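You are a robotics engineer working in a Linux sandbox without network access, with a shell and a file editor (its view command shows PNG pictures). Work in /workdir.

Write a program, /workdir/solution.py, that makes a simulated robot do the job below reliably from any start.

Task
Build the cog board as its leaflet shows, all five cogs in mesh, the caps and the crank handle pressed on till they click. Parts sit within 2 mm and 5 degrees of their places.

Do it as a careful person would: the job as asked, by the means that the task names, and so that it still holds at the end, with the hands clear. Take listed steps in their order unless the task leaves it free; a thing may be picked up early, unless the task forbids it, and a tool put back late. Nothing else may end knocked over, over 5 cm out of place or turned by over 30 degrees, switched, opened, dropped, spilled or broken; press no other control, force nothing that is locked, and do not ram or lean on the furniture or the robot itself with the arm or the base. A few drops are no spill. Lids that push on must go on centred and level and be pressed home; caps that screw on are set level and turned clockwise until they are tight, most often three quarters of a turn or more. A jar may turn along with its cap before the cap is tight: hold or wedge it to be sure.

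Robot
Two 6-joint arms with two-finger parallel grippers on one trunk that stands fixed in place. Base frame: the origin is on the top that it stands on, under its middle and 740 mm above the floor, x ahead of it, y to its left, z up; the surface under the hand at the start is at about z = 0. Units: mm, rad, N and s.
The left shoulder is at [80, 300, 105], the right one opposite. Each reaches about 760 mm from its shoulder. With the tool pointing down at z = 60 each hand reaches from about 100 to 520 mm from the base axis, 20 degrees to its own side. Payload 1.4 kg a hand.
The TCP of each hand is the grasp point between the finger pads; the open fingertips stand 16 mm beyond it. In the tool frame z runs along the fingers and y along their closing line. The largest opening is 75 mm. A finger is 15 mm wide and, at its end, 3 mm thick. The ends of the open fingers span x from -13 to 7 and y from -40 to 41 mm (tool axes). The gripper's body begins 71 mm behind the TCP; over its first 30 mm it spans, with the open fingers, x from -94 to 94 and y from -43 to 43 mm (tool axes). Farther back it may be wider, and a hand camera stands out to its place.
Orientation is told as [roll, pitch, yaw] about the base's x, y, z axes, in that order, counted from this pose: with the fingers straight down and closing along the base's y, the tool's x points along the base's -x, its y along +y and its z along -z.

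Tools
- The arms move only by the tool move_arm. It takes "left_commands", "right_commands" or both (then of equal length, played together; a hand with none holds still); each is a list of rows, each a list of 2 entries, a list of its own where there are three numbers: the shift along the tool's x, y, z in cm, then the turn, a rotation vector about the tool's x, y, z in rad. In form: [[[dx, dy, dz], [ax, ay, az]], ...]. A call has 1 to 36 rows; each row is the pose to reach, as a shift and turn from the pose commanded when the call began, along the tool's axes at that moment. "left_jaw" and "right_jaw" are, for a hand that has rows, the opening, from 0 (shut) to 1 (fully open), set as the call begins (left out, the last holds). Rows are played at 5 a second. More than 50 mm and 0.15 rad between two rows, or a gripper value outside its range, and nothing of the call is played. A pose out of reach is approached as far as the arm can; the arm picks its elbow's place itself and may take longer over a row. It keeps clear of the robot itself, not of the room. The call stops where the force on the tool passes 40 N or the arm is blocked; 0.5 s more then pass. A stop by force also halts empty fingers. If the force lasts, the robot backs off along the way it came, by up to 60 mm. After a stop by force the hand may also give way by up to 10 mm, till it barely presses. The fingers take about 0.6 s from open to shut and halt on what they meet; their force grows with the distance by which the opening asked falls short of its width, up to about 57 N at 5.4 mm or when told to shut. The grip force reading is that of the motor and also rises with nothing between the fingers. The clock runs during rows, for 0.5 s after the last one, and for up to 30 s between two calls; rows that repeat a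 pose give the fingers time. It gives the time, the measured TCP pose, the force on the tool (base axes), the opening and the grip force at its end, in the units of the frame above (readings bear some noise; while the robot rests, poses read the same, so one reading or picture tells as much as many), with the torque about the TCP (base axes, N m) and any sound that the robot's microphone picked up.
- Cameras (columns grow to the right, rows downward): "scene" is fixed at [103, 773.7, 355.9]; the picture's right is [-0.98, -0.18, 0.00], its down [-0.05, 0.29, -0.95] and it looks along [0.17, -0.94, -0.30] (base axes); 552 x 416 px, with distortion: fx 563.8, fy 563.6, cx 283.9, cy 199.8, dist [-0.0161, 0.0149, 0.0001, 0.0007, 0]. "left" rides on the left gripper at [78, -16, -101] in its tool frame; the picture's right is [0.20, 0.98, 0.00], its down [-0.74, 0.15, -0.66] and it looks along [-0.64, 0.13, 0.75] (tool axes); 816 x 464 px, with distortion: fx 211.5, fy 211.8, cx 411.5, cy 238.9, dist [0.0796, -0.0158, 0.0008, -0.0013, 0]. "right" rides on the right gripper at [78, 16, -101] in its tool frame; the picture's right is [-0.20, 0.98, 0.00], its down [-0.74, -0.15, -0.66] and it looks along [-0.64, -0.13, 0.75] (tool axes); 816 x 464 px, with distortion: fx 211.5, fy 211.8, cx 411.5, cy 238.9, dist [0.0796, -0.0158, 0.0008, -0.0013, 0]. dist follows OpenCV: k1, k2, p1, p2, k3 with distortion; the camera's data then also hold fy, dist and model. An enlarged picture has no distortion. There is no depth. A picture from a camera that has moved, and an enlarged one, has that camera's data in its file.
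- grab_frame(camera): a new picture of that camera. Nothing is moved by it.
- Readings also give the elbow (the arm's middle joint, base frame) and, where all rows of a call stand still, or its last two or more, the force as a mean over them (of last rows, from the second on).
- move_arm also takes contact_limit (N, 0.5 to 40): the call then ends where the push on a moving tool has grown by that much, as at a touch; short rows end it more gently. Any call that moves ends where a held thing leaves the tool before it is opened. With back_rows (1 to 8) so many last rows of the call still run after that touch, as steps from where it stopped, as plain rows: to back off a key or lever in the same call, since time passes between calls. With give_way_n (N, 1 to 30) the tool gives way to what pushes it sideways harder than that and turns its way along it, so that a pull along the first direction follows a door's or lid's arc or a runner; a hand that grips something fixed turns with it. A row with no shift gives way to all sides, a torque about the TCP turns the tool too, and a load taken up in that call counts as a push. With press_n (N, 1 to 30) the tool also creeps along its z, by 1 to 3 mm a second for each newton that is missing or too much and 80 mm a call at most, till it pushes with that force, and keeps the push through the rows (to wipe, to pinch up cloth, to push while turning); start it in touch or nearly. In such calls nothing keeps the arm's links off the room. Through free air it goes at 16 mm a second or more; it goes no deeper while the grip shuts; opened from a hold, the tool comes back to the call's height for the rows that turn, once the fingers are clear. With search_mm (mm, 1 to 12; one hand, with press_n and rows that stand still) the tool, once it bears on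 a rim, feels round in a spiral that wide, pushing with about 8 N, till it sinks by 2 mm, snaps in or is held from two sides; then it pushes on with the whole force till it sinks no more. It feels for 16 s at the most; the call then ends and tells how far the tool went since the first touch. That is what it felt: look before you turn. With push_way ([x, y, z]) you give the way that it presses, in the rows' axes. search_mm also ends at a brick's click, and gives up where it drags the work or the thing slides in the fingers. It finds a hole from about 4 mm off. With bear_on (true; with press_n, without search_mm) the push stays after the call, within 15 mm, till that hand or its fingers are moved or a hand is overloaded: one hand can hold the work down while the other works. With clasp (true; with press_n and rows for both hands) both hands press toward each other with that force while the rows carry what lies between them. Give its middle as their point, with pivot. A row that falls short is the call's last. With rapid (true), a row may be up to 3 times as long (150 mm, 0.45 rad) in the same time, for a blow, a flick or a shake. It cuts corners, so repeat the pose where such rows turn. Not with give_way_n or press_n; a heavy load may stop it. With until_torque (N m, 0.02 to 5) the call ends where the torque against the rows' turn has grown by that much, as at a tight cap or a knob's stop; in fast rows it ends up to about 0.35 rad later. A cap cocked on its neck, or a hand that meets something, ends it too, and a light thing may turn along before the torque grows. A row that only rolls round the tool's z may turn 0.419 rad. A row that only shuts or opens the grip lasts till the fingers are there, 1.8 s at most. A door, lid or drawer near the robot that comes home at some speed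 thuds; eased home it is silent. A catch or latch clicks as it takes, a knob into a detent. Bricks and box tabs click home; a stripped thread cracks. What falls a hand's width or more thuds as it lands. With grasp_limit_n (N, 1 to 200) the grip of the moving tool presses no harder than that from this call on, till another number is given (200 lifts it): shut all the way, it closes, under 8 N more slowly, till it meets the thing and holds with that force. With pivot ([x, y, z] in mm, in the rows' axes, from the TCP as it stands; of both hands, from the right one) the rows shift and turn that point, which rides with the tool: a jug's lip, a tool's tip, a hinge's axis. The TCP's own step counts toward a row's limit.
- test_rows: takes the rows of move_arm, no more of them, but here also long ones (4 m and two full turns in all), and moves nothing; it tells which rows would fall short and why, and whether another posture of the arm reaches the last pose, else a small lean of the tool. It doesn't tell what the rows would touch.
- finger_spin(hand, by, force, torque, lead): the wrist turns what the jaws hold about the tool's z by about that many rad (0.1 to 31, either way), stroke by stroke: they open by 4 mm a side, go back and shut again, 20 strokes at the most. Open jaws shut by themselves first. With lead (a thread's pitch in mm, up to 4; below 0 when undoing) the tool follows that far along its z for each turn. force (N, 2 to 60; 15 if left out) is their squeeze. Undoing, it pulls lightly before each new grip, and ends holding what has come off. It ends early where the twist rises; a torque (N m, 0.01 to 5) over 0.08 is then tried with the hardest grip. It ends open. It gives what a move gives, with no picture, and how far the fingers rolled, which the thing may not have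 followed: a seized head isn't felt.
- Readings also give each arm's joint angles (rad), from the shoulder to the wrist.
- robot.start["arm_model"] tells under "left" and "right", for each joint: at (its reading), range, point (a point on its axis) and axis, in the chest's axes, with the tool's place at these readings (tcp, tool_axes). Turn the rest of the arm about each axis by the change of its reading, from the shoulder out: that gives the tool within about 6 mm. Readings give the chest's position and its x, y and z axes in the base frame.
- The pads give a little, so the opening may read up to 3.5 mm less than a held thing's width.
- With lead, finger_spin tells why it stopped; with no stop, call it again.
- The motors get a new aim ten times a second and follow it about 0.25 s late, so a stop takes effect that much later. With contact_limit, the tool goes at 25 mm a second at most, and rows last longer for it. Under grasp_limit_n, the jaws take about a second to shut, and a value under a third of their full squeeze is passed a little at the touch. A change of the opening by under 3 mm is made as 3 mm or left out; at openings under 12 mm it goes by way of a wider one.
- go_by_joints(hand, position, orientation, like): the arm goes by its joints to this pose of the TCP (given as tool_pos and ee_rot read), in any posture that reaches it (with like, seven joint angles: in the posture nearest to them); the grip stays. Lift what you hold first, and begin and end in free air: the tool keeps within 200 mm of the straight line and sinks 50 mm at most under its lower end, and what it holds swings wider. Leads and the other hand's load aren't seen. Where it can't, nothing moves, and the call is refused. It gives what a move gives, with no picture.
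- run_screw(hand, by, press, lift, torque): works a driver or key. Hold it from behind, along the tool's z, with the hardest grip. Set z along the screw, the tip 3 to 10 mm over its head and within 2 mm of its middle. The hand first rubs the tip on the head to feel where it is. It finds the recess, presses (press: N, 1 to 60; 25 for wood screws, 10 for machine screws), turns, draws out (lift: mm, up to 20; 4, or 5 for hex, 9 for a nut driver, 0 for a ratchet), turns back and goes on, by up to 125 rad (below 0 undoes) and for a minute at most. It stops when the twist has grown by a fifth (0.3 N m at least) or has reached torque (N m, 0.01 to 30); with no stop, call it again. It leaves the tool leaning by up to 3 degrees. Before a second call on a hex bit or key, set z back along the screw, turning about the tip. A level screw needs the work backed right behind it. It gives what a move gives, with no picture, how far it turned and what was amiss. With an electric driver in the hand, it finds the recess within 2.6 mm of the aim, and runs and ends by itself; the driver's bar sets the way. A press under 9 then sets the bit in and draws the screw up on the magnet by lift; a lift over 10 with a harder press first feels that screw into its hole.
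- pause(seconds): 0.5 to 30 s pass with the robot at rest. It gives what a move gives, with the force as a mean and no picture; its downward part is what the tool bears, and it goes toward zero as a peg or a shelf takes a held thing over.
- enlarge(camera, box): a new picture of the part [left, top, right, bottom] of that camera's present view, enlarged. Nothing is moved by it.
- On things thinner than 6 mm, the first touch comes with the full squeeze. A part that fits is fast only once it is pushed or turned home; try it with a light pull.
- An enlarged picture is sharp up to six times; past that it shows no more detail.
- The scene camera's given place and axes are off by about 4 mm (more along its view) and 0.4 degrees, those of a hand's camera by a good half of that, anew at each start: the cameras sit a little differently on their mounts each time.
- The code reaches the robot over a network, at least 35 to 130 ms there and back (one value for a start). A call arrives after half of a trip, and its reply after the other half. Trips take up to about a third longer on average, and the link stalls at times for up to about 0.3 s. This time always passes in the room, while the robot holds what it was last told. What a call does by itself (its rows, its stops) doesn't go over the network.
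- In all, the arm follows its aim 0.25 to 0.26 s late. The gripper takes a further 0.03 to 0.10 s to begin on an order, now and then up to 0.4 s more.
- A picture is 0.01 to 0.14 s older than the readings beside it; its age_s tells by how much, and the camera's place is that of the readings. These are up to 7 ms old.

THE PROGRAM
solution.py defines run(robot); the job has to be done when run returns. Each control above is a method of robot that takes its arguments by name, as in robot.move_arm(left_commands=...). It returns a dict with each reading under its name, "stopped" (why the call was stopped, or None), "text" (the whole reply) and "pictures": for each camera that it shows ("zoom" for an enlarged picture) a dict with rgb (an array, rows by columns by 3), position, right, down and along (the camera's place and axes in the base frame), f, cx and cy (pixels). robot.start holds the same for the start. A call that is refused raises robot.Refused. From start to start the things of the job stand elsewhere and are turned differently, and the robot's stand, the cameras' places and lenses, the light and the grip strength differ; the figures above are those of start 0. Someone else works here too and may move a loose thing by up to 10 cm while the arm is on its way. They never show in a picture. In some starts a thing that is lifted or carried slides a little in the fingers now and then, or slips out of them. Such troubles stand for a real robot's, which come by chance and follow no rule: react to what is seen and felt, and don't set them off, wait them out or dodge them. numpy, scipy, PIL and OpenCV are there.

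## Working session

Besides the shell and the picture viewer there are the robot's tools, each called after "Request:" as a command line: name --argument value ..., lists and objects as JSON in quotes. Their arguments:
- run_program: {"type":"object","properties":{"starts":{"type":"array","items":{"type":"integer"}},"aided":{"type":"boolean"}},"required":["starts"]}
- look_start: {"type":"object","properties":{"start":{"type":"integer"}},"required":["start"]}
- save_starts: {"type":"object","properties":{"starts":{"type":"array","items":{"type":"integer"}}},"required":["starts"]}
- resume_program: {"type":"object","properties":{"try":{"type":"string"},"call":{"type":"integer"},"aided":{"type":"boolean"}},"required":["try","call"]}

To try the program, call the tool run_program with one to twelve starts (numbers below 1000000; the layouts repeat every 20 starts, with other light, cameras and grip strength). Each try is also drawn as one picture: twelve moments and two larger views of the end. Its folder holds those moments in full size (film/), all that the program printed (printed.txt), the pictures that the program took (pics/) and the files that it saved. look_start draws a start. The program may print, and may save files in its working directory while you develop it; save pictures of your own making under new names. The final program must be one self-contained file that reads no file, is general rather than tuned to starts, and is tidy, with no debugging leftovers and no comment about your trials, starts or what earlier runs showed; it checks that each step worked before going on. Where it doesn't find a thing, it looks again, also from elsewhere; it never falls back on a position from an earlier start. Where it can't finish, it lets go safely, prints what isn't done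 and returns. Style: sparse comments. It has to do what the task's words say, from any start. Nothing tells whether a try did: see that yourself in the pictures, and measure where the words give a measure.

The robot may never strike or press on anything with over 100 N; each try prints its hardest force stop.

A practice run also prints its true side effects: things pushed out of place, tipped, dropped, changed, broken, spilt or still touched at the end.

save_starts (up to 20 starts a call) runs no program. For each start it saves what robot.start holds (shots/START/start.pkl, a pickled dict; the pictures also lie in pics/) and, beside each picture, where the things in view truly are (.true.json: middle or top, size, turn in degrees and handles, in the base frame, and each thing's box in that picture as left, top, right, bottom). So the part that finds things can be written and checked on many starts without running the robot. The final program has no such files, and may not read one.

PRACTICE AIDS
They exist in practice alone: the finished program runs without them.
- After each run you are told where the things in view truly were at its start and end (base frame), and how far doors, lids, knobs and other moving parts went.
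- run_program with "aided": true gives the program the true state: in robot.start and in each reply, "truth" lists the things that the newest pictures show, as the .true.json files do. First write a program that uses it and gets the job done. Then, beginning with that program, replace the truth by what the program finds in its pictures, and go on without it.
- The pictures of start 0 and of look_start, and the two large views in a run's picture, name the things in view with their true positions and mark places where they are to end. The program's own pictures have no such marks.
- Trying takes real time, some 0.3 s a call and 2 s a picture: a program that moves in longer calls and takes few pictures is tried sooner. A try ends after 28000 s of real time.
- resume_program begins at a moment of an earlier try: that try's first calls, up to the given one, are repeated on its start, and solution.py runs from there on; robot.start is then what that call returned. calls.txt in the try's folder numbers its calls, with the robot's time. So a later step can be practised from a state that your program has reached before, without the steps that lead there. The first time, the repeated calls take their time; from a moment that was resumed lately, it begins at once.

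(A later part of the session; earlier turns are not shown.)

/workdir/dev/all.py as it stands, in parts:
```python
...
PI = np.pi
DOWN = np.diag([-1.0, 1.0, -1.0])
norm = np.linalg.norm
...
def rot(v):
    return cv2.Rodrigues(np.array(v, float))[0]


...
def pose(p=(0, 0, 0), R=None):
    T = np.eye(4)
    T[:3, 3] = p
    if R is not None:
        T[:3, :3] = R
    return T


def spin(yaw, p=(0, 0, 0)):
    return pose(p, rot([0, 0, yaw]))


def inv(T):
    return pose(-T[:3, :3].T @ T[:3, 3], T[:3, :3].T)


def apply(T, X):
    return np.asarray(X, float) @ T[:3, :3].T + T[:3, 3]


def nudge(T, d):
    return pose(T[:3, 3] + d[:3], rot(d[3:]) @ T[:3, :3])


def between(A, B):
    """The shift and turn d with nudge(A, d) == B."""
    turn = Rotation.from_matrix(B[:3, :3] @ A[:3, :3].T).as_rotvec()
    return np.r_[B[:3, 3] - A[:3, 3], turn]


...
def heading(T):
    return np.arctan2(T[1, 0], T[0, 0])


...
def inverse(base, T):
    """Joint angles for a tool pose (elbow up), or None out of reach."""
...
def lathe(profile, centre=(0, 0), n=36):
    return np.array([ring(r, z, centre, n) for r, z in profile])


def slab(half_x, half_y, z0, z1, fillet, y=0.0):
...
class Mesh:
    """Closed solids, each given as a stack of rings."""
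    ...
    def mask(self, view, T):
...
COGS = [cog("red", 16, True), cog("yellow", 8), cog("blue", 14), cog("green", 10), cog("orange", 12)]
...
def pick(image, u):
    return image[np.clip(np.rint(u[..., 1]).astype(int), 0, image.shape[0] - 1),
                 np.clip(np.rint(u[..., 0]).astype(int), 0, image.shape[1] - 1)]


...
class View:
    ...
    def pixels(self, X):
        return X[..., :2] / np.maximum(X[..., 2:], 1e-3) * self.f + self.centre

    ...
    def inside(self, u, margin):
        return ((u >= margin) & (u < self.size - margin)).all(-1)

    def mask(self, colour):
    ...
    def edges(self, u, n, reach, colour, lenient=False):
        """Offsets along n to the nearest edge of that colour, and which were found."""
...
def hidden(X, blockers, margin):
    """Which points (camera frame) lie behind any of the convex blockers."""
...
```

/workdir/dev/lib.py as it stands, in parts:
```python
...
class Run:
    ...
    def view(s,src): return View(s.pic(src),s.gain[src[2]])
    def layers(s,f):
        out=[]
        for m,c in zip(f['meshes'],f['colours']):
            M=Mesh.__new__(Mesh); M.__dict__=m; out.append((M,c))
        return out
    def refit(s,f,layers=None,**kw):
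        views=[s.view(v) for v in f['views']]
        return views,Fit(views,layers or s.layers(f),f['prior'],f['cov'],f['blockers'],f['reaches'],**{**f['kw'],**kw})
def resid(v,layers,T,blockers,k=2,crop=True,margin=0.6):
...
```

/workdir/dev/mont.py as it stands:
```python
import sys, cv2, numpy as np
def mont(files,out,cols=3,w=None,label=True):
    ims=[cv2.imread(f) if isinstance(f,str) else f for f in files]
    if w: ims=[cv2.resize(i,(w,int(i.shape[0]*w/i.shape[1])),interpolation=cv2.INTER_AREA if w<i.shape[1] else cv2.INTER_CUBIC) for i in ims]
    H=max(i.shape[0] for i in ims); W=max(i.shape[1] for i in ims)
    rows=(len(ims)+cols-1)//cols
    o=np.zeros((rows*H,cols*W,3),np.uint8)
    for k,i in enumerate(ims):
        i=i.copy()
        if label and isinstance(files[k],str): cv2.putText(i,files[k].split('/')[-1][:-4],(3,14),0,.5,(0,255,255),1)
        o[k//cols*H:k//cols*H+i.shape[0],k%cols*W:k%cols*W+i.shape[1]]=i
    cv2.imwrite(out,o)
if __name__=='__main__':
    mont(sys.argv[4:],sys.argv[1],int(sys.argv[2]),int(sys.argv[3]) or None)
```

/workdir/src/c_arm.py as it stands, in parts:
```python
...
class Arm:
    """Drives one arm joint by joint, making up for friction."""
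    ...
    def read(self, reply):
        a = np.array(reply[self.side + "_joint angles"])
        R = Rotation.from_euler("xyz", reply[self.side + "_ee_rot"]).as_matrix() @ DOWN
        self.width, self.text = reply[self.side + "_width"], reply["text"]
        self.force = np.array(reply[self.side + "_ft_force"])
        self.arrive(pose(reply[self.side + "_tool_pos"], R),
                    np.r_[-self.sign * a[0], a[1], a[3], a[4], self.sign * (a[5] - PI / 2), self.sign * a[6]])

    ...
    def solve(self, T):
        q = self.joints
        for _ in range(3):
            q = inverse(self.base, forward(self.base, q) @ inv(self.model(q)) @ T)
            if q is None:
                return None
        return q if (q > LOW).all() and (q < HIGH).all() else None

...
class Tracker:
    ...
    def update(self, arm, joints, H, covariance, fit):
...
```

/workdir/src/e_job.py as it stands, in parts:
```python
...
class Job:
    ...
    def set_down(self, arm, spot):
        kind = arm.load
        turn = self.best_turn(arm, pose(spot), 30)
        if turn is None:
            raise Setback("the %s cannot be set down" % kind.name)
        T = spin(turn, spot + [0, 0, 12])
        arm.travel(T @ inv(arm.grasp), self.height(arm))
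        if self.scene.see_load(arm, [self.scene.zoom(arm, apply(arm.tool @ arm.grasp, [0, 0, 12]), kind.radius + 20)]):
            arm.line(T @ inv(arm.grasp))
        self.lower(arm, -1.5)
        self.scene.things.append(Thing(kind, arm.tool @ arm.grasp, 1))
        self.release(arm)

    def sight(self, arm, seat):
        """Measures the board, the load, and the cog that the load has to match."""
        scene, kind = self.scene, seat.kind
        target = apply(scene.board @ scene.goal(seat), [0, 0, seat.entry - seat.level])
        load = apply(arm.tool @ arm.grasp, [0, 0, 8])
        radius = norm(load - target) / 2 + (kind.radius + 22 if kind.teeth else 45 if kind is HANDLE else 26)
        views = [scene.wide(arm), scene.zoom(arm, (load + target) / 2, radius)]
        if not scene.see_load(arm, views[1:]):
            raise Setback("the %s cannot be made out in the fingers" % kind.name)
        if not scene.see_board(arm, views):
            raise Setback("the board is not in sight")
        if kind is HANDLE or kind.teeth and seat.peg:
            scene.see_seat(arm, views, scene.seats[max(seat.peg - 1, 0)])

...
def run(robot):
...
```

```bash
cd /workdir && R=runs/011_start2 && grep -E "things|board .*False|route|peg |dipped|grip|seat " $R/log.txt | head -48 | cut -c1-220;  sed -n '/===== cap over the red/,$p' $R/log.txt | cut -c1-200
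```

```text
[9 11s] board left False [45 57] [45 57] doubt 60.5 surprise 1.0 [1.09 2.1  4.66]
[9 11s] board left False [46  0] [46  0] doubt 60.5 surprise 1.0 [1.78 3.08 8.57]
[11 14s] board left False [182   5] [183  42] doubt 59.3 surprise 0.6 [0.54 0.13 0.52]
[14 17s] board left False [0 0] [0 0] doubt 7.0 surprise 0.0 [4.23 4.09 3.48]
[14 17s] board left False [0 0] [0 0] doubt 12.0 surprise 0.0 [6.55 5.56 4.78]
[14 17s] board left False [66  1] [136  23] doubt 48.1 surprise 2.6 [17.09 15.74 13.75]
[14 17s] board left False [64  0] [135   0] doubt 48.1 surprise 2.5 [17.13 15.7  13.73]
[26 27s] things red 0.93 281 138 | blu 0.92 402 142 | gre 0.84 149 -408 | whi 0.95 248 234 | whi 0.89 309 234 | whi 0.87 370 234 | whi 0.91 439 -402 | pur 0.84 441 -489 | ora 0.81 353 -411 | yel 0.78 258 -478 | whi 0.91 
[26 27s] route red cog True 1.8 left 15 0.15 [281.05 138.81   2.  ]
[29 35s] route red cog True 2.6 left 270 0.00 [277.28 145.09   4.06]
[36 47s] grip red cog 20.70 [-0.25  0.09 29.71]
[44 58s] peg [-8.99 90.14] load [-8.61 90.07 56.95]
[45 59s] dipped [-8.5  89.95 56.6 ] [-0.8 -0.8  1.5]
[55 71s] seat red cog [ 0.05  0.3  -0.56] lean 0.3 turn 0.2
[55 71s] route yellow cog True 1.6 right 315 0.00 [ 258.45 -478.66    2.  ]
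[63 83s] grip yellow cog 19.60 [ 0.4   0.37 29.95]
[66 91s] seat red cog [-0.84  0.74 -1.11] lean 0.4 turn -0.1
[69 93s] seat red cog [-0.94  0.86 -1.07] lean 0.4 turn 0.1
[71 95s] peg [19.75 36.74] load [20.99 37.31 62.35]
[72 96s] dipped [20.4  36.52 55.38] [-2.6 -1.6 -0.8]
[83 109s] seat yellow cog [-0.21  0.22 -1.03] lean 0.4 turn 0.6
[83 109s] route blue cog True 2.6 left 330 0.42 [402.47 142.82   2.  ]
[91 123s] grip blue cog 20.50 [ 9.3   0.07 28.34]
[94 128s] seat yellow cog [ 0.79 -0.62 -0.18] lean 0.8 turn -0.1
[97 130s] seat yellow cog [ 1.15 -0.89 -0.36] lean 0.6 turn -0.2
[100 132s] seat yellow cog [ 1.24 -0.92 -0.43] lean 0.6 turn 0.0
[101 133s] peg [ -8.21 -11.81] load [ -8.15 -11.36  59.15]
[102 134s] dipped [ -8.32 -11.02  58.62] [-0.3  0.  -0.6]
[115 149s] seat blue cog [ 0.45 -0.43 -0.55] lean 0.1 turn 0.3
[116 149s] route green cog True 1.2 right 255 0.00 [ 149.29 -408.35    2.  ]
[124 164s] grip green cog 19.60 [ 0.66  0.42 29.54]
[127 169s] seat blue cog [-0.26 -0.04 -1.04] lean 0.4 turn -0.0
[130 171s] seat blue cog [-0.29 -0.17 -0.77] lean 0.3 turn 0.0
[133 174s] peg [ 24.   -63.34] load [ 24.88 -64.    61.19]
[134 175s] dipped [ 24.12 -64.22  56.64] [-1.3 -0.5 -0.8]
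[144 187s] seat green cog [ 0.92 -0.79 -1.76] lean 0.2 turn 0.1
[144 187s] route orange cog True 1.1 right 345 0.00 [ 353.75 -411.87    2.  ]
[153 197s] grip orange cog 19.60 [-0.41 -0.13 29.14]
[156 201s] seat green cog [0.44 0.09 0.6 ] lean 0.6 turn 0.1
[159 203s] seat green cog [ 1.08  0.31 -0.29] lean 0.6 turn -0.2
[159 203s] peg [  -4.03 -111.79] load [  -2.92 -110.69   60.85]
[160 206s] dipped [  -4.18 -111.05   55.01] [-2.2 -0.6  0.3]
[170 217s] board right False [585  52  84] [610 107 117] doubt 2.0 surprise 2.3 [0.03 0.03 0.06]
[170 217s] board right False [582  51  85] [610 107 118] doubt 9.9 surprise 2.3 [0.03 0.03 0.06]
[170 217s] board right False [584  45  83] [610 102 118] doubt 46.6 surprise 2.1 [0.03 0.03 0.06]
[170 217s] board right False [560  12   1] [595 362  99] doubt 46.6 surprise 2.6 [0.04 0.04 0.07]
[170 217s] route cap True 1.4 left 345 0.15 [309.29 234.27   2.  ]
[179 228s] grip cap 18.40 [ 1.56 -0.29 19.9 ]
[170 217s] ===== cap over the red cog
[170 217s] route cap True 1.4 left 345 0.15 [309.29 234.27   2.  ]
[174 222s] measure cap 0.97 [141] [307.95 233.15   4.99] lean 0.1 [0.06 0.24 0.49]
[176 225s] measure cap 0.94 [186] [306.23 232.94   5.02] lean 0.2 [0.05 0.07 0.29]
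[179 228s] grip cap 18.40 [ 1.56 -0.29 19.9 ]
[179 228s] turn 5 0.9
[182 232s] load cap 0.90 [75] surprise 0.4 [ 0.25  0.25 -0.3   0.01  0.1   0.01] [0.08 0.09 0.4 ]
[182 232s] board left True [434 243  67] [435 252  82] doubt 2.5 surprise 2.1 [0.03 0.06 0.07]
[182 232s] miss [-5.03 -0.78 27.58  0.74  0.59 -0.47]
[185 235s] load cap 0.94 [104] surprise 0.1 [ 0.02  0.01 -0.04 -0.    0.05 -0.03] [0.07 0.08 0.33]
[185 235s] board left True [319 125  31] [320 144  33] doubt 1.1 surprise 1.5 [0.05 0.07 0.09]
[185 235s] miss [-1.01 -1.89 -2.73  0.27  0.28 -0.04]
[190 239s] peg [-9.02 90.66] load [-9.05 90.49 57.46]
[191 241s] dipped [-8.9  90.22 57.42] [-1.3  0.8  0.2]
[192 242s] press 3 [-8.83 90.07 57.51] lean 0.3 [-0.2  0.3  1.5] []
[193 243s] press 6 [-9.75 91.56 52.99] lean 0.4 [0.1 0.9 1.1] []
[194 244s] press 9 [-9.82 91.7  49.01] lean 0.8 [ 0.3 -0.8  6.3] []
[195 246s] press 12 [-10.06  92.07  48.03] lean 0.9 [-0.2  1.3 10.4] []
[196 247s] REPLY None ['heard: snap'] 18.40
[196 247s] press 16 [-10.    92.    46.74] lean 1.1 [ 1.   0.1 15.3] ['heard: snap']
[197 248s] press 20 [-10.06  91.84  45.72] lean 1.0 [-0.2 -0.9 20. ] []
[198 249s] press 24 [-10.62  92.86  44.74] lean 1.3 [-0.4 -0.7 22.8] []
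[199 250s] press 28 [-11.13  93.35  43.  ] lean 1.5 [ 0.2 -0.6 26.3] []
[200 252s] press 32 [-11.64  94.18  39.16] lean 2.0 [ 1.6 -0.8 29.2] []
[205 256s] board left True [311 139  21] [312 153  25] doubt 2.1 surprise 1.4 [0.05 0.08 0.1 ]
[205 256s] measure cap 0.94 [187] [278.64 -43.9   48.75] lean 0.0 [0.06 0.15 0.37]
[205 256s] seat cap over the red cog [0.04 0.35 0.55] lean 0.0 turn 0.2
[205 256s] ===== cap over the yellow cog
[206 256s] route cap True 1.8 left 315 0.30 [248.22 234.24   2.  ]
[209 260s] measure cap 0.96 [152] [248.   233.74   6.06] lean 0.0 [0.06 0.22 0.41]
[211 262s] measure cap 0.96 [187] [246.1  232.79   6.03] lean 0.0 [0.05 0.06 0.29]
[213 265s] grip cap 18.90 [ 3.74  0.12 19.76]
[213 265s] turn 8 1.2
[216 270s] load cap 0.93 [79] surprise 0.1 [ 0.02 -0.14  0.07  0.   -0.03  0.08] [0.08 0.09 0.4 ]
[216 270s] board left True [436  44 112] [437  55 121] doubt 1.6 surprise 1.0 [0.05 0.05 0.07]
[216 270s] miss [-4.01 -1.3  28.1   0.52  0.18 -0.19]
[219 272s] load cap 0.94 [116] surprise 0.3 [ 0.02 -0.04 -0.14  0.01 -0.22 -0.06] [0.07 0.08 0.33]
[219 272s] board left True [331  45 106] [331  74 109] doubt 1.1 surprise 2.9 [0.05 0.05 0.06]
[219 272s] miss [-1.57 -0.81 -4.11  0.37  0.    0.07]
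[229 281s] peg [19.64 36.93] load [20.   36.54 57.08]
[230 282s] dipped [19.8  36.4  56.87] [1.  0.7 0.8]
[231 284s] press 3 [19.62 36.29 56.87] lean 1.0 [-0.6  0.   1.2] []
[232 285s] press 6 [18.84 37.61 49.94] lean 1.0 [ 0.1 -0.1  1.5] []
[233 286s] press 9 [18.73 37.82 48.35] lean 1.1 [ 1.  -0.1  7.4] []
[234 287s] press 12 [18.29 37.93 47.26] lean 1.1 [-0.3 -0.1 10.1] []
[235 288s] REPLY None ['heard: snap'] 18.90
[235 288s] press 16 [18.3  37.92 45.77] lean 1.2 [ 1.3 -1.5 16.5] ['heard: snap']
[236 290s] press 20 [17.94 38.53 44.63] lean 1.4 [ 0.   0.7 18.2] []
[237 291s] press 24 [16.48 40.17 42.39] lean 1.8 [-0.2  0.9 21.9] []
[238 292s] press 28 [15.68 41.08 38.92] lean 2.2 [ 0.5 -0.8 26.9] []
[239 293s] press 32 [15.01 41.53 35.66] lean 2.6 [ 0.7  0.2 29.6] []
[244 298s] board left True [417  37  55] [417  46  58] doubt 2.1 surprise 1.5 [0.06 0.06 0.08]
[244 298s] measure cap 0.97 [189] [306.55 -98.2   48.74] lean 0.1 [0.07 0.13 0.36]
[244 298s] seat cap over the yellow cog [-0.12  0.1   0.54] lean 0.1 turn 0.6
[244 298s] ===== cap over the blue cog
[244 298s] route cap True 2.5 left 345 0.42 [370.45 234.03   2.  ]
[247 302s] measure cap 0.97 [165] [368.28 233.66   5.  ] lean 0.2 [0.06 0.2  0.36]
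[249 304s] measure cap 0.96 [184] [366.95 233.21   4.28] lean 0.2 [0.06 0.06 0.32]
[251 307s] grip cap 18.40 [ 4.66 -0.02 19.04]
[251 307s] turn 4 1.4
[254 312s] load cap 0.91 [76] surprise 0.4 [-0.44 -0.03  0.    0.   -0.09 -0.05] [0.1  0.08 0.46]
[254 312s] board left True [436   0  60] [437   0  64] doubt 1.5 surprise 2.6 [0.06 0.05 0.15]
[254 312s] miss [-3.71 -1.98 29.93  0.43  0.1  -0.29]
[257 314s] load cap 0.96 [111] surprise 0.2 [-0.05  0.   -0.1   0.02 -0.14 -0.04] [0.09 0.06 0.38]
[257 314s] board left True [327   0  82] [327   0  82] doubt 1.1 surprise 1.9 [0.09 0.07 0.15]
[257 314s] miss [-0.14  0.03 -3.82  0.32  0.16  0.17]
[257 314s] peg [ -8.27 -11.62] load [ -8.17 -12.13  58.18]
[258 316s] dipped [ -8.11 -12.24  57.69] [-0.1 -0.1  0. ]
[259 317s] press 3 [ -8.97 -10.47  54.91] lean 0.1 [0.2 0.7 1.1] []
[260 319s] press 6 [ -9.13 -10.09  50.2 ] lean 0.5 [ 0.3 -2.3  1.6] []
[261 320s] press 9 [-9.18 -9.95 48.  ] lean 0.6 [ 0.1 -2.6  8.1] []
[262 321s] REPLY None ['heard: snap'] 18.20
[262 321s] press 12 [-9.21 -9.88 46.39] lean 0.6 [ 0.9 -1.2 12.5] ['heard: snap']
[263 322s] press 16 [-10.35  -9.16  45.44] lean 0.9 [-1.   0.1 14.6] []
[264 324s] press 20 [-11.11  -7.67  43.69] lean 1.3 [ 0.4 -0.7 19.2] []
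[265 325s] press 24 [-11.9   -6.34  41.73] lean 1.6 [ 0.4 -0.2 23.7] []
[266 326s] press 28 [-12.61  -5.95  35.91] lean 2.4 [ 0.2 -0.1 24.5] []
[267 327s] REPLY stopped in row 3 (left hand): the arm was blocked; the commanded pose is now the measured one ['stops so far: 1', 'stopped in row 3 (left hand): the arm was blocked; the commanded pos
```

```bash
cd /workdir/dev && cat > t2.py <<'EOF'
from lib import *
r=Run(sys.argv[1]); who=sys.argv[2]; ns=[int(x) for x in sys.argv[3:]]
ims=[];done=set()
for f in r.fits:
    if f['who']==who and f['n'] in ns and f['n'] not in done:
        done.add(f['n']); v,fit=r.refit(f); print(f['n'],f['who'],f['colours'],fit.quality,fit.agree,fit.seen)
        for w in v: ims.append(resid(w,r.layers(f),fit.pose,f['blockers'],crop=who!='fit_board'))
mont(ims,'/tmp/m.png',2,816)
EOF
python3 t2.py 011 fit_board 11 14 170 219
```

```text
11 fit_board ['board', 'red'] 0.9781021897810219 [182  86] [183  86]
14 fit_board ['board', 'red'] 0.0 [0 0] [0 0]
170 fit_board ['board', 'red', None] 0.8593563766388558 [585  52  84] [610 107 117]
219 fit_board ['board', 'red', None] 0.928709055876686 [331  45 106] [331  74 109]
```

View /tmp/m.png

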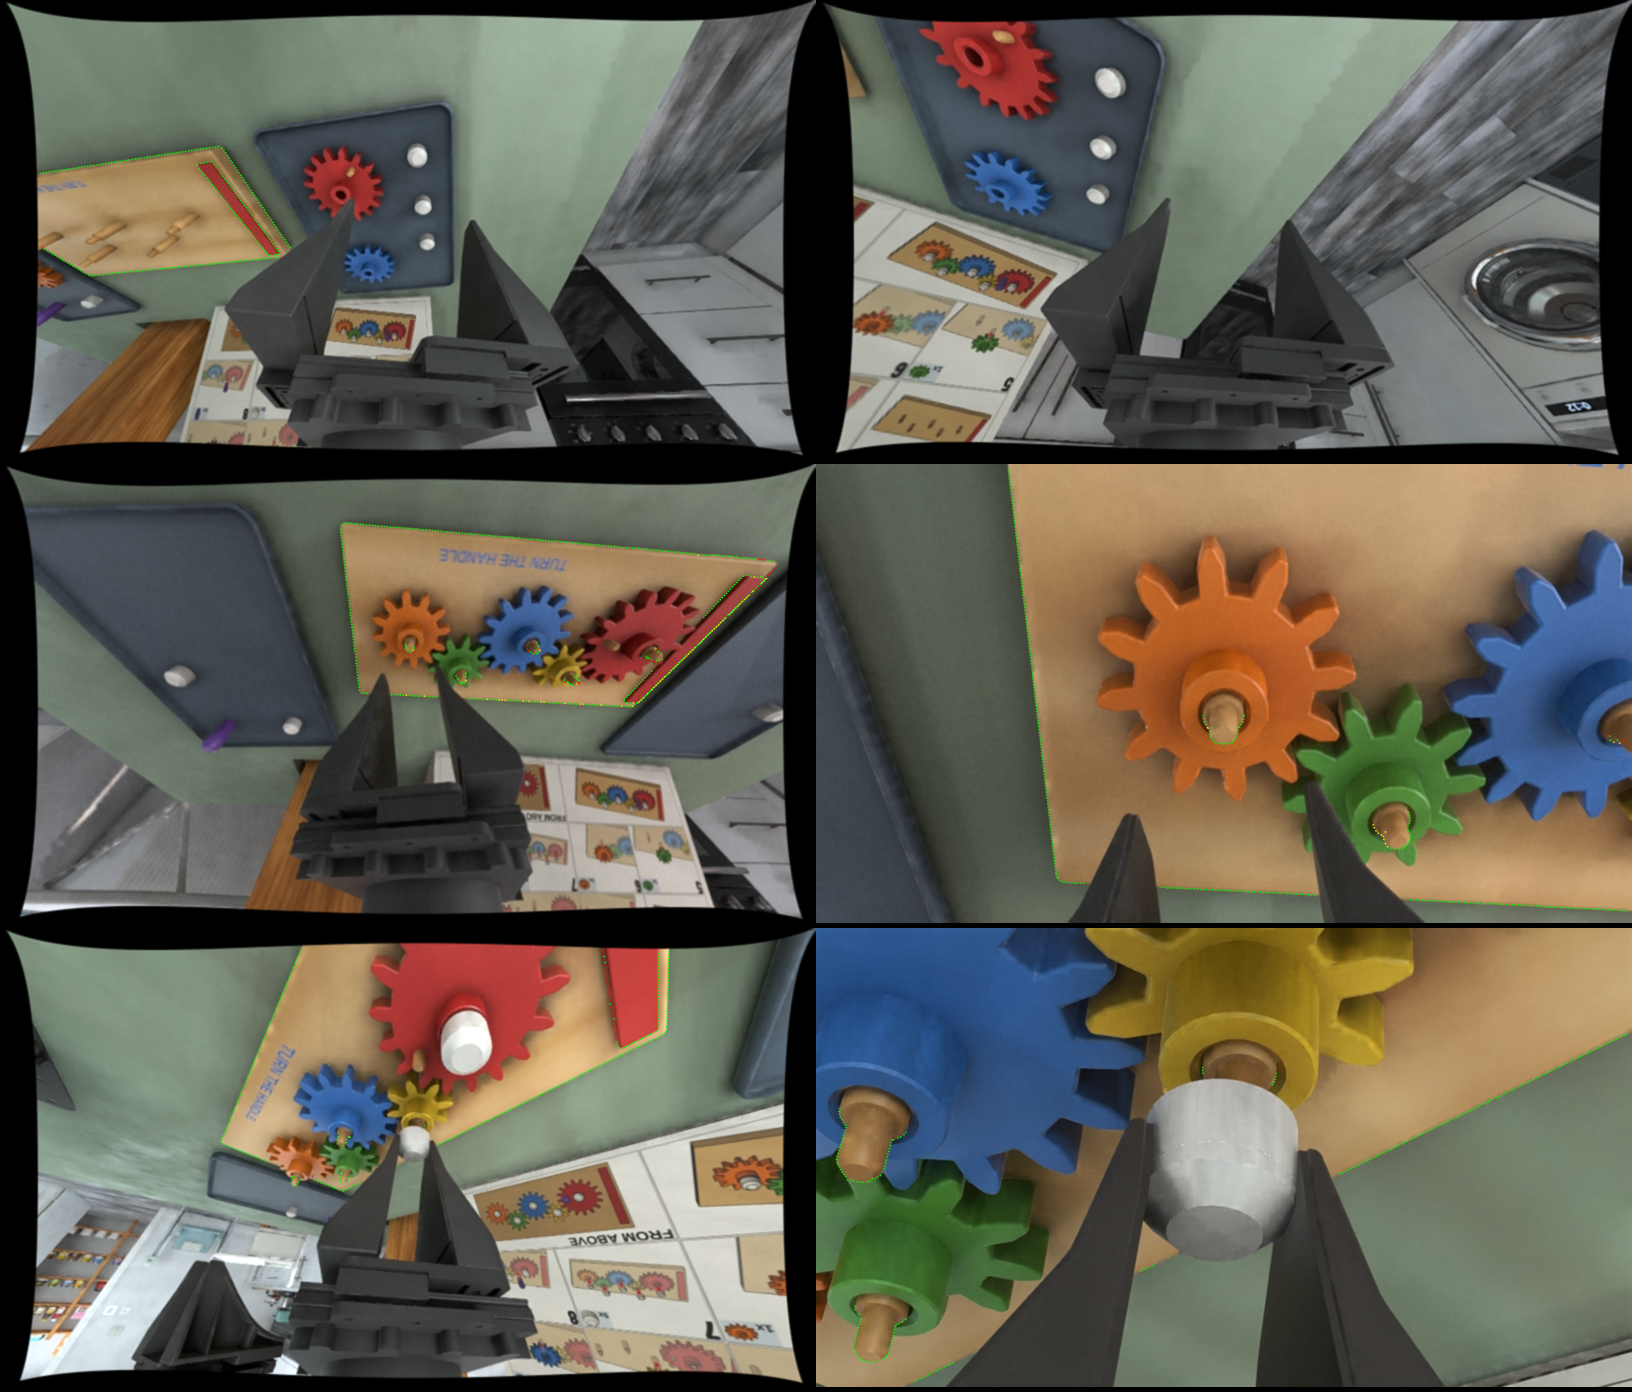

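```bash
cd /workdir && python3 - <<'EOF'
import json
d=json.load(open('shots/1/pics/000_scene.true.json'))
for t in (d if isinstance(d,list) else d.get('things',d)): print(t)
EOF
```

```text
{'name': 'cog board', 'centre': [240.0, 20.0, 29.0], 'size': [330.0, 150.0, 58.0], 'yaw': -90.0, 'tilt': 0, 'foot_top_z': [0.0, 58.0], 'box': [195, 180, 363, 297]}
{'name': 'red cog', 'centre': [225.0, 300.0, 17.0], 'size': [89.0, 89.0, 26.0], 'yaw': 142.0, 'tilt': 0, 'foot_top_z': [4.0, 30.0], 'box': [140, 288, 174, 331]}
{'name': 'yellow cog', 'centre': [205.0, -265.0, 17.0], 'size': [49.0, 49.0, 26.0], 'yaw': -146.0, 'tilt': 0, 'foot_top_z': [4.0, 30.0], 'box': [376, 175, 397, 194]}
{'name': 'blue cog', 'centre': [355.0, 295.0, 17.0], 'size': [79.0, 78.0, 26.0], 'yaw': 68.0, 'tilt': 0, 'foot_top_z': [4.0, 30.0], 'box': [112, 248, 155, 282]}
{'name': 'green cog', 'centre': [222.0, -353.0, 17.0], 'size': [59.0, 57.0, 26.0], 'yaw': -72.0, 'tilt': 0, 'foot_top_z': [4.0, 30.0], 'box': [393, 158, 418, 176]}
{'name': 'orange cog', 'centre': [296.0, -263.0, 17.0], 'size': [69.0, 69.0, 26.0], 'yaw': 2.0, 'tilt': 0, 'foot_top_z': [4.0, 30.0], 'box': [343, 158, 372, 178]}
{'name': 'white peg cap', 'centre': [200.0, 387.0, 13.0], 'size': [20.0, 20.0, 17.0], 'yaw': -90.0, 'tilt': 0, 'foot_top_z': [4.0, 21.0], 'box': [120, 337, 134, 352]}
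{'name': 'white peg cap', 'centre': [260.0, 387.0, 13.0], 'size': [20.0, 20.0, 17.0], 'yaw': -90.0, 'tilt': 0, 'foot_top_z': [4.0, 21.0], 'box': [104, 314, 118, 329]}
{'name': 'white peg cap', 'centre': [320.0, 387.0, 13.0], 'size': [20.0, 20.0, 17.0], 'yaw': -90.0, 'tilt': 0, 'foot_top_z': [4.0, 21.0], 'box': [89, 293, 103, 307]}
{'name': 'white peg cap', 'centre': [308.0, -352.0, 13.0], 'size': [20.0, 20.0, 17.0], 'yaw': -82.0, 'tilt': 0, 'foot_top_z': [4.0, 21.0], 'box': [374, 147, 383, 156]}
{'name': 'white peg cap', 'centre': [377.0, -247.0, 13.0], 'size': [20.0, 20.0, 17.0], 'yaw': -82.0, 'tilt': 0, 'foot_top_z': [4.0, 21.0], 'box': [324, 150, 333, 159]}
{'name': 'purple crank handle', 'centre': [389.0, -336.0, 27.0], 'size': [18.0, 18.0, 46.0], 'yaw': -82.0, 'tilt': 0, 'foot_top_z': [4.0, 50.0], 'box': [347, 126, 355, 143]}
{'name': 'small cog tray', 'centre': [296.0, -303.0, 6.0], 'size': [200.0, 270.0, 12.0], 'yaw': -82.0, 'tilt': 0, 'foot_top_z': [0.0, 12.0], 'box': [302, 126, 430, 207]}
{'name': 'big cog tray', 'centre': [290.0, 325.0, 6.0], 'size': [200.0, 270.0, 12.0], 'yaw': -90.0, 'tilt': 0, 'foot_top_z': [0.0, 12.0], 'box': [56, 231, 178, 377]}
{'name': 'cog board leaflet', 'centre': [552.0, 176.0, 133.0], 'size': [420.0, 193.0, 265.0], 'yaw': -88.0, 'tilt': 0, 'foot_top_z': [0.0, 265.0], 'box': [-4, 50, 240, 261]}
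```

```bash
cd /workdir/dev && python3 - <<'EOF'
from lib import *
r=Run('011')
class Rb: start=r.start
a=Arm(Rb,'left'); aim=None
for k,(name,kw,out) in enumerate(r.calls):
    if name=='go_by_joints' and kw['hand']=='left':
        aim=pose(kw['position'],Rotation.from_euler('xyz',kw['orientation']).as_matrix()@DOWN)
    if name=='move_arm' and 'left_commands' in kw:
        s,t=kw['left_commands'][-1]; aim=aim@pose(np.array(s)*10,rot(t)); a.read(out)
        if 257<k or 195<k<201: print(k+1,between(a.reading,aim),(inverse(a.base,aim)-a.q)*1000,a.force,out['stopped'],out['time_s'])
print(r.calls[266][2]['text'])
EOF
```

```text
197 [-11.57  18.18 -50.11   0.13   0.08   0.  ] [-0.9  98.   57.37 -1.79  3.28  4.48] [-0.2 -0.9 20. ] None 248.1
198 [-13.35  22.04 -59.09   0.15   0.1    0.  ] [  1.43 115.28  70.62  -8.18   0.22   1.03] [-0.4 -0.7 22.8] None 249.3
199 [-15.95  26.74 -67.7    0.17   0.11   0.  ] [  0.46 131.59  84.96 -12.35   4.85   3.13] [ 0.2 -0.6 26.3] None 250.5
200 [-18.6   30.7  -74.6    0.19   0.12  -0.  ] [  0.9  147.22  93.79 -14.54   1.7   -1.72] [ 1.6 -0.8 29.2] None 251.7
201 [-2.1   2.2  -9.2   0.02  0.01 -0.  ] [-1.1  15.17 13.41 -4.57 -0.88  0.08] [ 1.2 -1.   6.1] None 252.8
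259 [ -2.49   6.05 -11.17   0.04   0.02   0.  ] [ 0.78 19.49  1.89 23.27  0.31  0.23] [0.2 0.7 1.1] None 317.4
260 [ -7.13  14.52 -20.46   0.08   0.04   0.  ] [-0.56 27.77 16.78 45.81  1.71  0.56] [ 0.3 -2.3  1.6] None 318.6
261 [-10.53  22.83 -35.62   0.13   0.06   0.  ] [ 0.76 51.35 30.57 61.7   1.6   1.04] [ 0.1 -2.6  8.1] None 319.9
262 [-15.    30.94 -47.67   0.17   0.08  -0.  ] [-0.22 71.16 40.88 81.49  1.2  -0.85] [ 0.9 -1.2 12.5] None 321.1
263 [-19.02  41.78 -62.68   0.23   0.11   0.  ] [ 1.71 93.85 61.98 95.18  2.53 -0.75] [-1.   0.1 14.6] None 322.3
264 [-25.18  52.53 -74.8    0.28   0.13   0.  ] [ -0.57 117.29  74.35 119.72   4.6    2.11] [ 0.4 -0.7 19.2] None 323.5
265 [-30.39  64.63 -86.36   0.34   0.16   0.  ] [  0.82 141.19  87.2  144.74   4.1    0.65] [ 0.4 -0.2 23.7] None 324.8
266 [-36.17  77.07 -93.43   0.38   0.18   0.  ] [  1.07 150.8  111.87 159.94   4.75   1.39] [ 0.2 -0.1 24.5] None 326.0
267 [ -45.5    92.68 -120.18    0.47    0.23   -0.  ] [ -1.4  205.35 131.51 187.01   1.7    0.1 ] [-0.2  0.   3.2] stopped in row 3 (left hand): the arm was blocked; the commanded pose is now the measured one 327.3
268 [-31.52  63.34 -91.51   0.39   0.19  -0.  ] [ -2.52 206.56  22.53 201.66   3.35   0.54] [-2.3  5.5 -9.1] None 328.7
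time_s: 327.3
left_tool_pos: [275.8, -145.0, 73.3]
left_ee_rot: [0.0, -0.445, -1.152]
left_ft_force: [-0.2, 0.0, 3.2]
left_moment: [0.03, -0.05, -0.07]
left_width: 18.2
left_grasp_force: 54.8
left_joint angles: [1.117, 0.644, 0.0, 1.194, 0.859, 1.555, -0.031]
left_elbow: [138.1, 139.0, 316.0]
right_tool_pos: [261.6, -352.8, 145.2]
right_ee_rot: [0.007, -0.054, -0.286]
right_ft_force: [0.5, -0.3, 0.9]
right_moment: [0.02, -0.03, -0.02]
right_width: 32.4
right_grasp_force: 0.1
right_joint angles: [-0.265, -0.122, 0.0, 1.852, 1.358, 1.566, 0.021]
right_elbow: [47.9, -297.0, 367.1]
left joints allow a turn about the tool's z of: [2.094, -2.094]
chest position: [-0.0, -0.0, 105.0]
chest axes: [[1.0, 0.0, 0.0], [0.0, 1.0, 0.0], [0.0, 0.0, 1.0]]
stops so far: 1
stopped in row 3 (left hand): the arm was blocked; the commanded pose is now the measured one
```

```bash
cd /workdir/dev && cat > shape.py <<'EOF'
from lib import *
import scipy.linalg as sl
P0=dict(hx=74.8,hy=165,z0=3,fil=2.7,sx=64.9,sy=7.4,sc=152.3,sz=24.7,sf=0.4,sx0=0,
 pr=5,pch=0.8,sh=48.2,sr=3.3,st=57.8,sch=1.5,
 cz0=0,cz1=11.1,hr=11.1,hz=26,hch=1.2,ded=6.05,wr=3.31,rm=.33,wm=3.15,add=4.5,wt=1.09,
 kr=10,kz0=0,ks=12.45,kt=6.05,kz=16.45, h0=7.56,h1=12.8,h2=9,h3=24.4,h4=41.2,h5=6.2,h6=46,hz0=0,bias=0,biasz=0)
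try: P0.update(pickle.load(open('shape0.pkl','rb')))
except Exception: pass
SIG={k:1.0 for k in P0}; SIG.update(hx=.3,hy=.3,add=.15,rm=.05,kr=.1,h2=.1,hz0=.3,kz0=.5,sf=.3)
names=list(P0)
def build(p,what,pegs=None):
    p=type('P',(),p)
    if what=='board': return [slab(p.hx,p.hy,p.z0,21,p.fil)]
    if what=='strip': return [slab(p.sx,p.sy,20,p.sz,max(p.sf,.05),p.sc)+[p.sx0,0,0]]
    if what=='pegs': return [lathe([(p.pr,21),(p.pr,p.sh-p.pch),(p.pr-p.pch,p.sh),(p.sr,p.sh+.01),(p.sr,p.st-p.sch),(p.sr-p.sch,p.st)],c,20) for c in pegs]
    if what=='white': return [lathe([(p.kr,p.kz0),(p.kr,p.ks),(p.kt,p.kz)])]
    if what=='purple': return [lathe([(p.h0,p.hz0),(p.h0,p.h1),(p.h2,p.h3),(p.h2,p.h4),(p.h5,p.h6)])]
    teeth={c.colour:c.teeth for c in COGS}[what]; pitch=2.5*teeth; root=pitch-p.ded
    flank=[(np.sqrt(root**2-p.wr**2),p.wr),(pitch+p.rm,p.wm),(pitch+p.add,p.wt)]
    tooth=[(x,-y,0) for x,y in flank]+[(x,y,0) for x,y in flank[::-1]]; tooth.append((root*np.cos(PI/teeth),root*np.sin(PI/teeth),0))
    edge=np.vstack([apply(spin(2*PI*k/teeth),tooth) for k in range(teeth)])
    return [np.array([edge+[0,0,p.cz0],edge+[0,0,p.cz1]]),lathe([(p.hr,11.5),(p.hr,p.hz-p.hch),(p.hr-p.hch,p.hz)])]
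def meshd(p,what,pegs=None):
    M=Mesh(*build(p,what,pegs)); D=np.zeros(M.points.shape+(len(names),))
    for k,nm in enumerate(names):
        D[...,k]=(np.vstack([s.reshape(-1,3) for s in build({**p,nm:p[nm]+1e-3},what,pegs)])-M.points)/1e-3
    return M,D
def outl(M,D,view,T):
    front=((inv(T)[:3,3]-M.spots)*M.normals).sum(1)>0; X=apply(T,M.points); u=view.pixels(X)
    e=M.edges[front[M.edges[:,2]]!=front[M.edges[:,3]]]; e=e[(X[e[:,:2],2]>20).all(1)&(view.inside(u[e[:,:2]],-300)).all(1)]
    along=u[e[:,1]]-u[e[:,0]]; L=norm(along,axis=1)+1e-9; run=np.r_[0,np.cumsum(L)]; marks=np.arange(1.5,run[-1],3.); k=np.searchsorted(run,marks)-1
    s=((marks-run[k])/L[k])[:,None]; P=M.points[e[k,0]]*(1-s)+M.points[e[k,1]]*s; dP=D[e[k,0]]*(1-s[...,None])+D[e[k,1]]*s[...,None]
    n=along[k,::-1]*[-1,1]*(np.where(front[e[k,2]],1,-1)/L[k])[:,None]; u=view.pixels(apply(T,P)); keep=view.inside(u,5)&(pick(view.valid,u)>0)
    if keep.any(): own=M.mask(view,T); keep&=(pick(own,u+2*n)==0)&(pick(own,u+4*n)==0)
    return P[keep],dP[keep],u[keep],n[keep]
def rows(M,D,views,T,blockers,colour):
    out=[]
    for v in views:
        P,dP,u,n=outl(M,D,v,T); X=apply(T,P); free=~hidden(X,blockers,1)
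        if not free.any(): continue
        P,dP,u,n,X=P[free],dP[free],u[free],n[free],X[free]
        off,ok=v.edges(u,n,max(2,1.2*v.f/np.median(X[:,2])),colour,True); px=X[:,2]/v.f
        pull=np.c_[n,-(X[:,:2]*n).sum(1)/X[:,2]]; Js=np.einsum('ij,ijk->ik',pull@T[:3,:3],dP)
        b=names.index('bias' if v.f<250 else 'biasz'); Js[:,b]=px
        miss=-off*px+p[names[b]]*px
        w=np.sqrt(1/(1+(miss/np.maximum(.3,.5*px))**2)/((.5*px)**2+.03))
        out.append(np.c_[miss,w,X,pull,Js][ok])
    return np.vstack(out) if out else np.zeros((0,8+len(names)))
runs=[Run(x) for x in sys.argv[1:]]; cases=[]
for r in runs:
    last={}
    for f in r.fits:
        if f['who']=='fit_board' and f['quality']>.75 and len(f['meshes'])==3: last[f['n']]=dict(r=r,b=f,T=f['pose'])
        if f['who']=='measure' and f['quality']>.8 and f['by']=='see_seat' and f['n'] in last and f['colours'][0] not in('white','purple'):
            c=last[f['n']]; c['c']=f; S=inv(c['T'])@f['pose']; c['S']=spin(heading(S),[S[0,3],S[1,3],21])
        elif f['who'] in('measure','see_load') and f['quality']>.85: cases.append(dict(r=r,o=f,T=f['pose']))
    cases+=list(last.values())
print(len(cases)); p=dict(P0); N=len(names)
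for it in range(3):
    cache={w:meshd(p,w) for w in ['board','strip','white','purple']+[c.colour for c in COGS]}
    A=np.diag([1/SIG[k]**2 for k in names]); g=A@np.array([p[k]-P0[k] for k in names]); keep=[]; tot=0;cnt=0
    for c in cases:
        f=c.get('b') or c['o']; views=[c['r'].view(s) for s in f['views']]; T=c['T']; Jl=[];Js=[];res=[]
        def add(R,extra=None):
            J=np.zeros((len(R),19)); J[:,:3]=R[:,5:8]; J[:,3:6]=np.cross(R[:,2:5]-T[:3,3],R[:,5:8])
            if extra: extra(J,R)
            Jl.append(J*R[:,1:2]); Js.append(R[:,8:]*R[:,1:2]); res.append(R[:,0]*R[:,1])
        pri=np.r_[[1e-2]*3,[1e2]*3,[1e-2]*3,[25]*10]; 
        if 'b' in c:
            add(rows(*cache['board'],views,T,f['blockers'],'board')); add(rows(*cache['strip'],views,T,f['blockers'],'red'))
            pegs=f['meshes'][2]['points'].reshape(5,-1,3).mean(1)[:,:2]
            key=pegs.tobytes()
            def pe(J,R):
                k=norm(apply(inv(T),R[:,2:5])[:,None,:2]-pegs,axis=2).argmin(1); d=R[:,5:8]@T[:3,:2]; J[np.arange(len(R)),9+2*k]=d[:,0]; J[np.arange(len(R)),10+2*k]=d[:,1]
            add(rows(*meshd(p,'pegs',pegs),views,T,f['blockers'],None),pe)
            if 'c' in c:
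                S=T@c['S']
                def ce(J,R): J[:,6:8]=R[:,5:8]@T[:3,:2]; J[:,8]=np.cross(R[:,2:5]-S[:3,3],R[:,5:8])@T[:3,2]
                add(rows(*cache[c['c']['colours'][0]],views,S,c['c']['blockers'],c['c']['colours'][0]),ce)
        else:
            add(rows(*cache[f['colours'][0]],views,T,f['blockers'],f['colours'][0]))
        Jl,Js,res=np.vstack(Jl),np.vstack(Js),np.concatenate(res); tot+=res@res; cnt+=len(res)
        H=Jl.T@Jl+np.diag(pri); gl=Jl.T@res
        if 'o' in c:
            Bf=np.linalg.inv(f['cov']); H[:6,:6]+=Bf; gl[:6]+=Bf@between(f['prior'],T)
        Hi=np.linalg.inv(H); B=Js.T@Jl; A+=(Js.T@Js-B@Hi@B.T)/4; g+=(Js.T@res-B@Hi@gl)/4; keep.append((c,Hi,B,gl))
    d=-np.linalg.solve(A,g); sd=np.sqrt(np.diag(np.linalg.inv(A)))
    for k,nm in enumerate(names): p[nm]+=d[k]
    for c,Hi,B,gl in keep:
        x=-Hi@(gl+B.T@d); c['T']=nudge(c['T'],x[:6])
        if 'S' in c: c['S']=spin(heading(c['S'])+x[8],c['S'][:3,3]+[x[6],x[7],0])
    print(it,tot/cnt,cnt)
print('  '.join('%s %.2f(%+.2f±%.2f)'%(k,p[k],p[k]-P0[k],s) for k,s in zip(names,sd)))
pickle.dump(p,open('shape1.pkl','wb'))
EOF
time python3 shape.py 010 011
```

```text
110
0 0.2446850622041255 56161
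1 0.18340727193039078 56172
2 0.17907017989121324 56282
hx 74.93(+0.13±0.05)  hy 164.96(-0.04±0.11)  z0 2.97(-0.03±0.44)  fil 3.15(+0.45±0.09)  sx 65.12(+0.22±0.06)  sy 7.49(+0.09±0.02)  sc 152.49(+0.19±0.10)  sz 24.60(-0.10±0.10)  sf 1.19(+0.79±0.09)  sx0 0.19(+0.19±0.04)  pr 4.99(-0.01±0.02)  pch 0.89(+0.09±0.67)  sh 48.28(+0.08±0.67)  sr 3.35(+0.05±0.02)  st 57.60(-0.20±0.18)  sch 1.61(+0.11±0.19)  cz0 -0.34(-0.34±0.20)  cz1 10.63(-0.47±0.19)  hr 11.01(-0.09±0.05)  hz 25.13(-0.87±0.22)  hch 0.37(-0.83±0.17)  ded 6.09(+0.04±0.03)  wr 3.35(+0.04±0.02)  rm 0.29(-0.04±0.04)  wm 3.12(-0.03±0.02)  add 4.39(-0.11±0.04)  wt 1.08(-0.01±0.01)  kr 10.03(+0.03±0.04)  kz0 -0.06(-0.06±0.37)  ks 12.41(-0.04±0.35)  kt 5.95(-0.10±0.20)  kz 16.57(+0.12±0.37)  h0 7.56(+0.00±1.00)  h1 12.80(+0.00±1.00)  h2 9.00(+0.00±0.10)  h3 24.40(+0.00±1.00)  h4 41.20(+0.00±1.00)  h5 6.20(+0.00±1.00)  h6 46.00(+0.00±1.00)  hz0 0.00(+0.00±0.30)  bias -0.07(-0.07±0.02)  biasz -0.12(-0.12±0.05)
real	0m18.353s
user	0m34.081s
sys	0m0.315s
```

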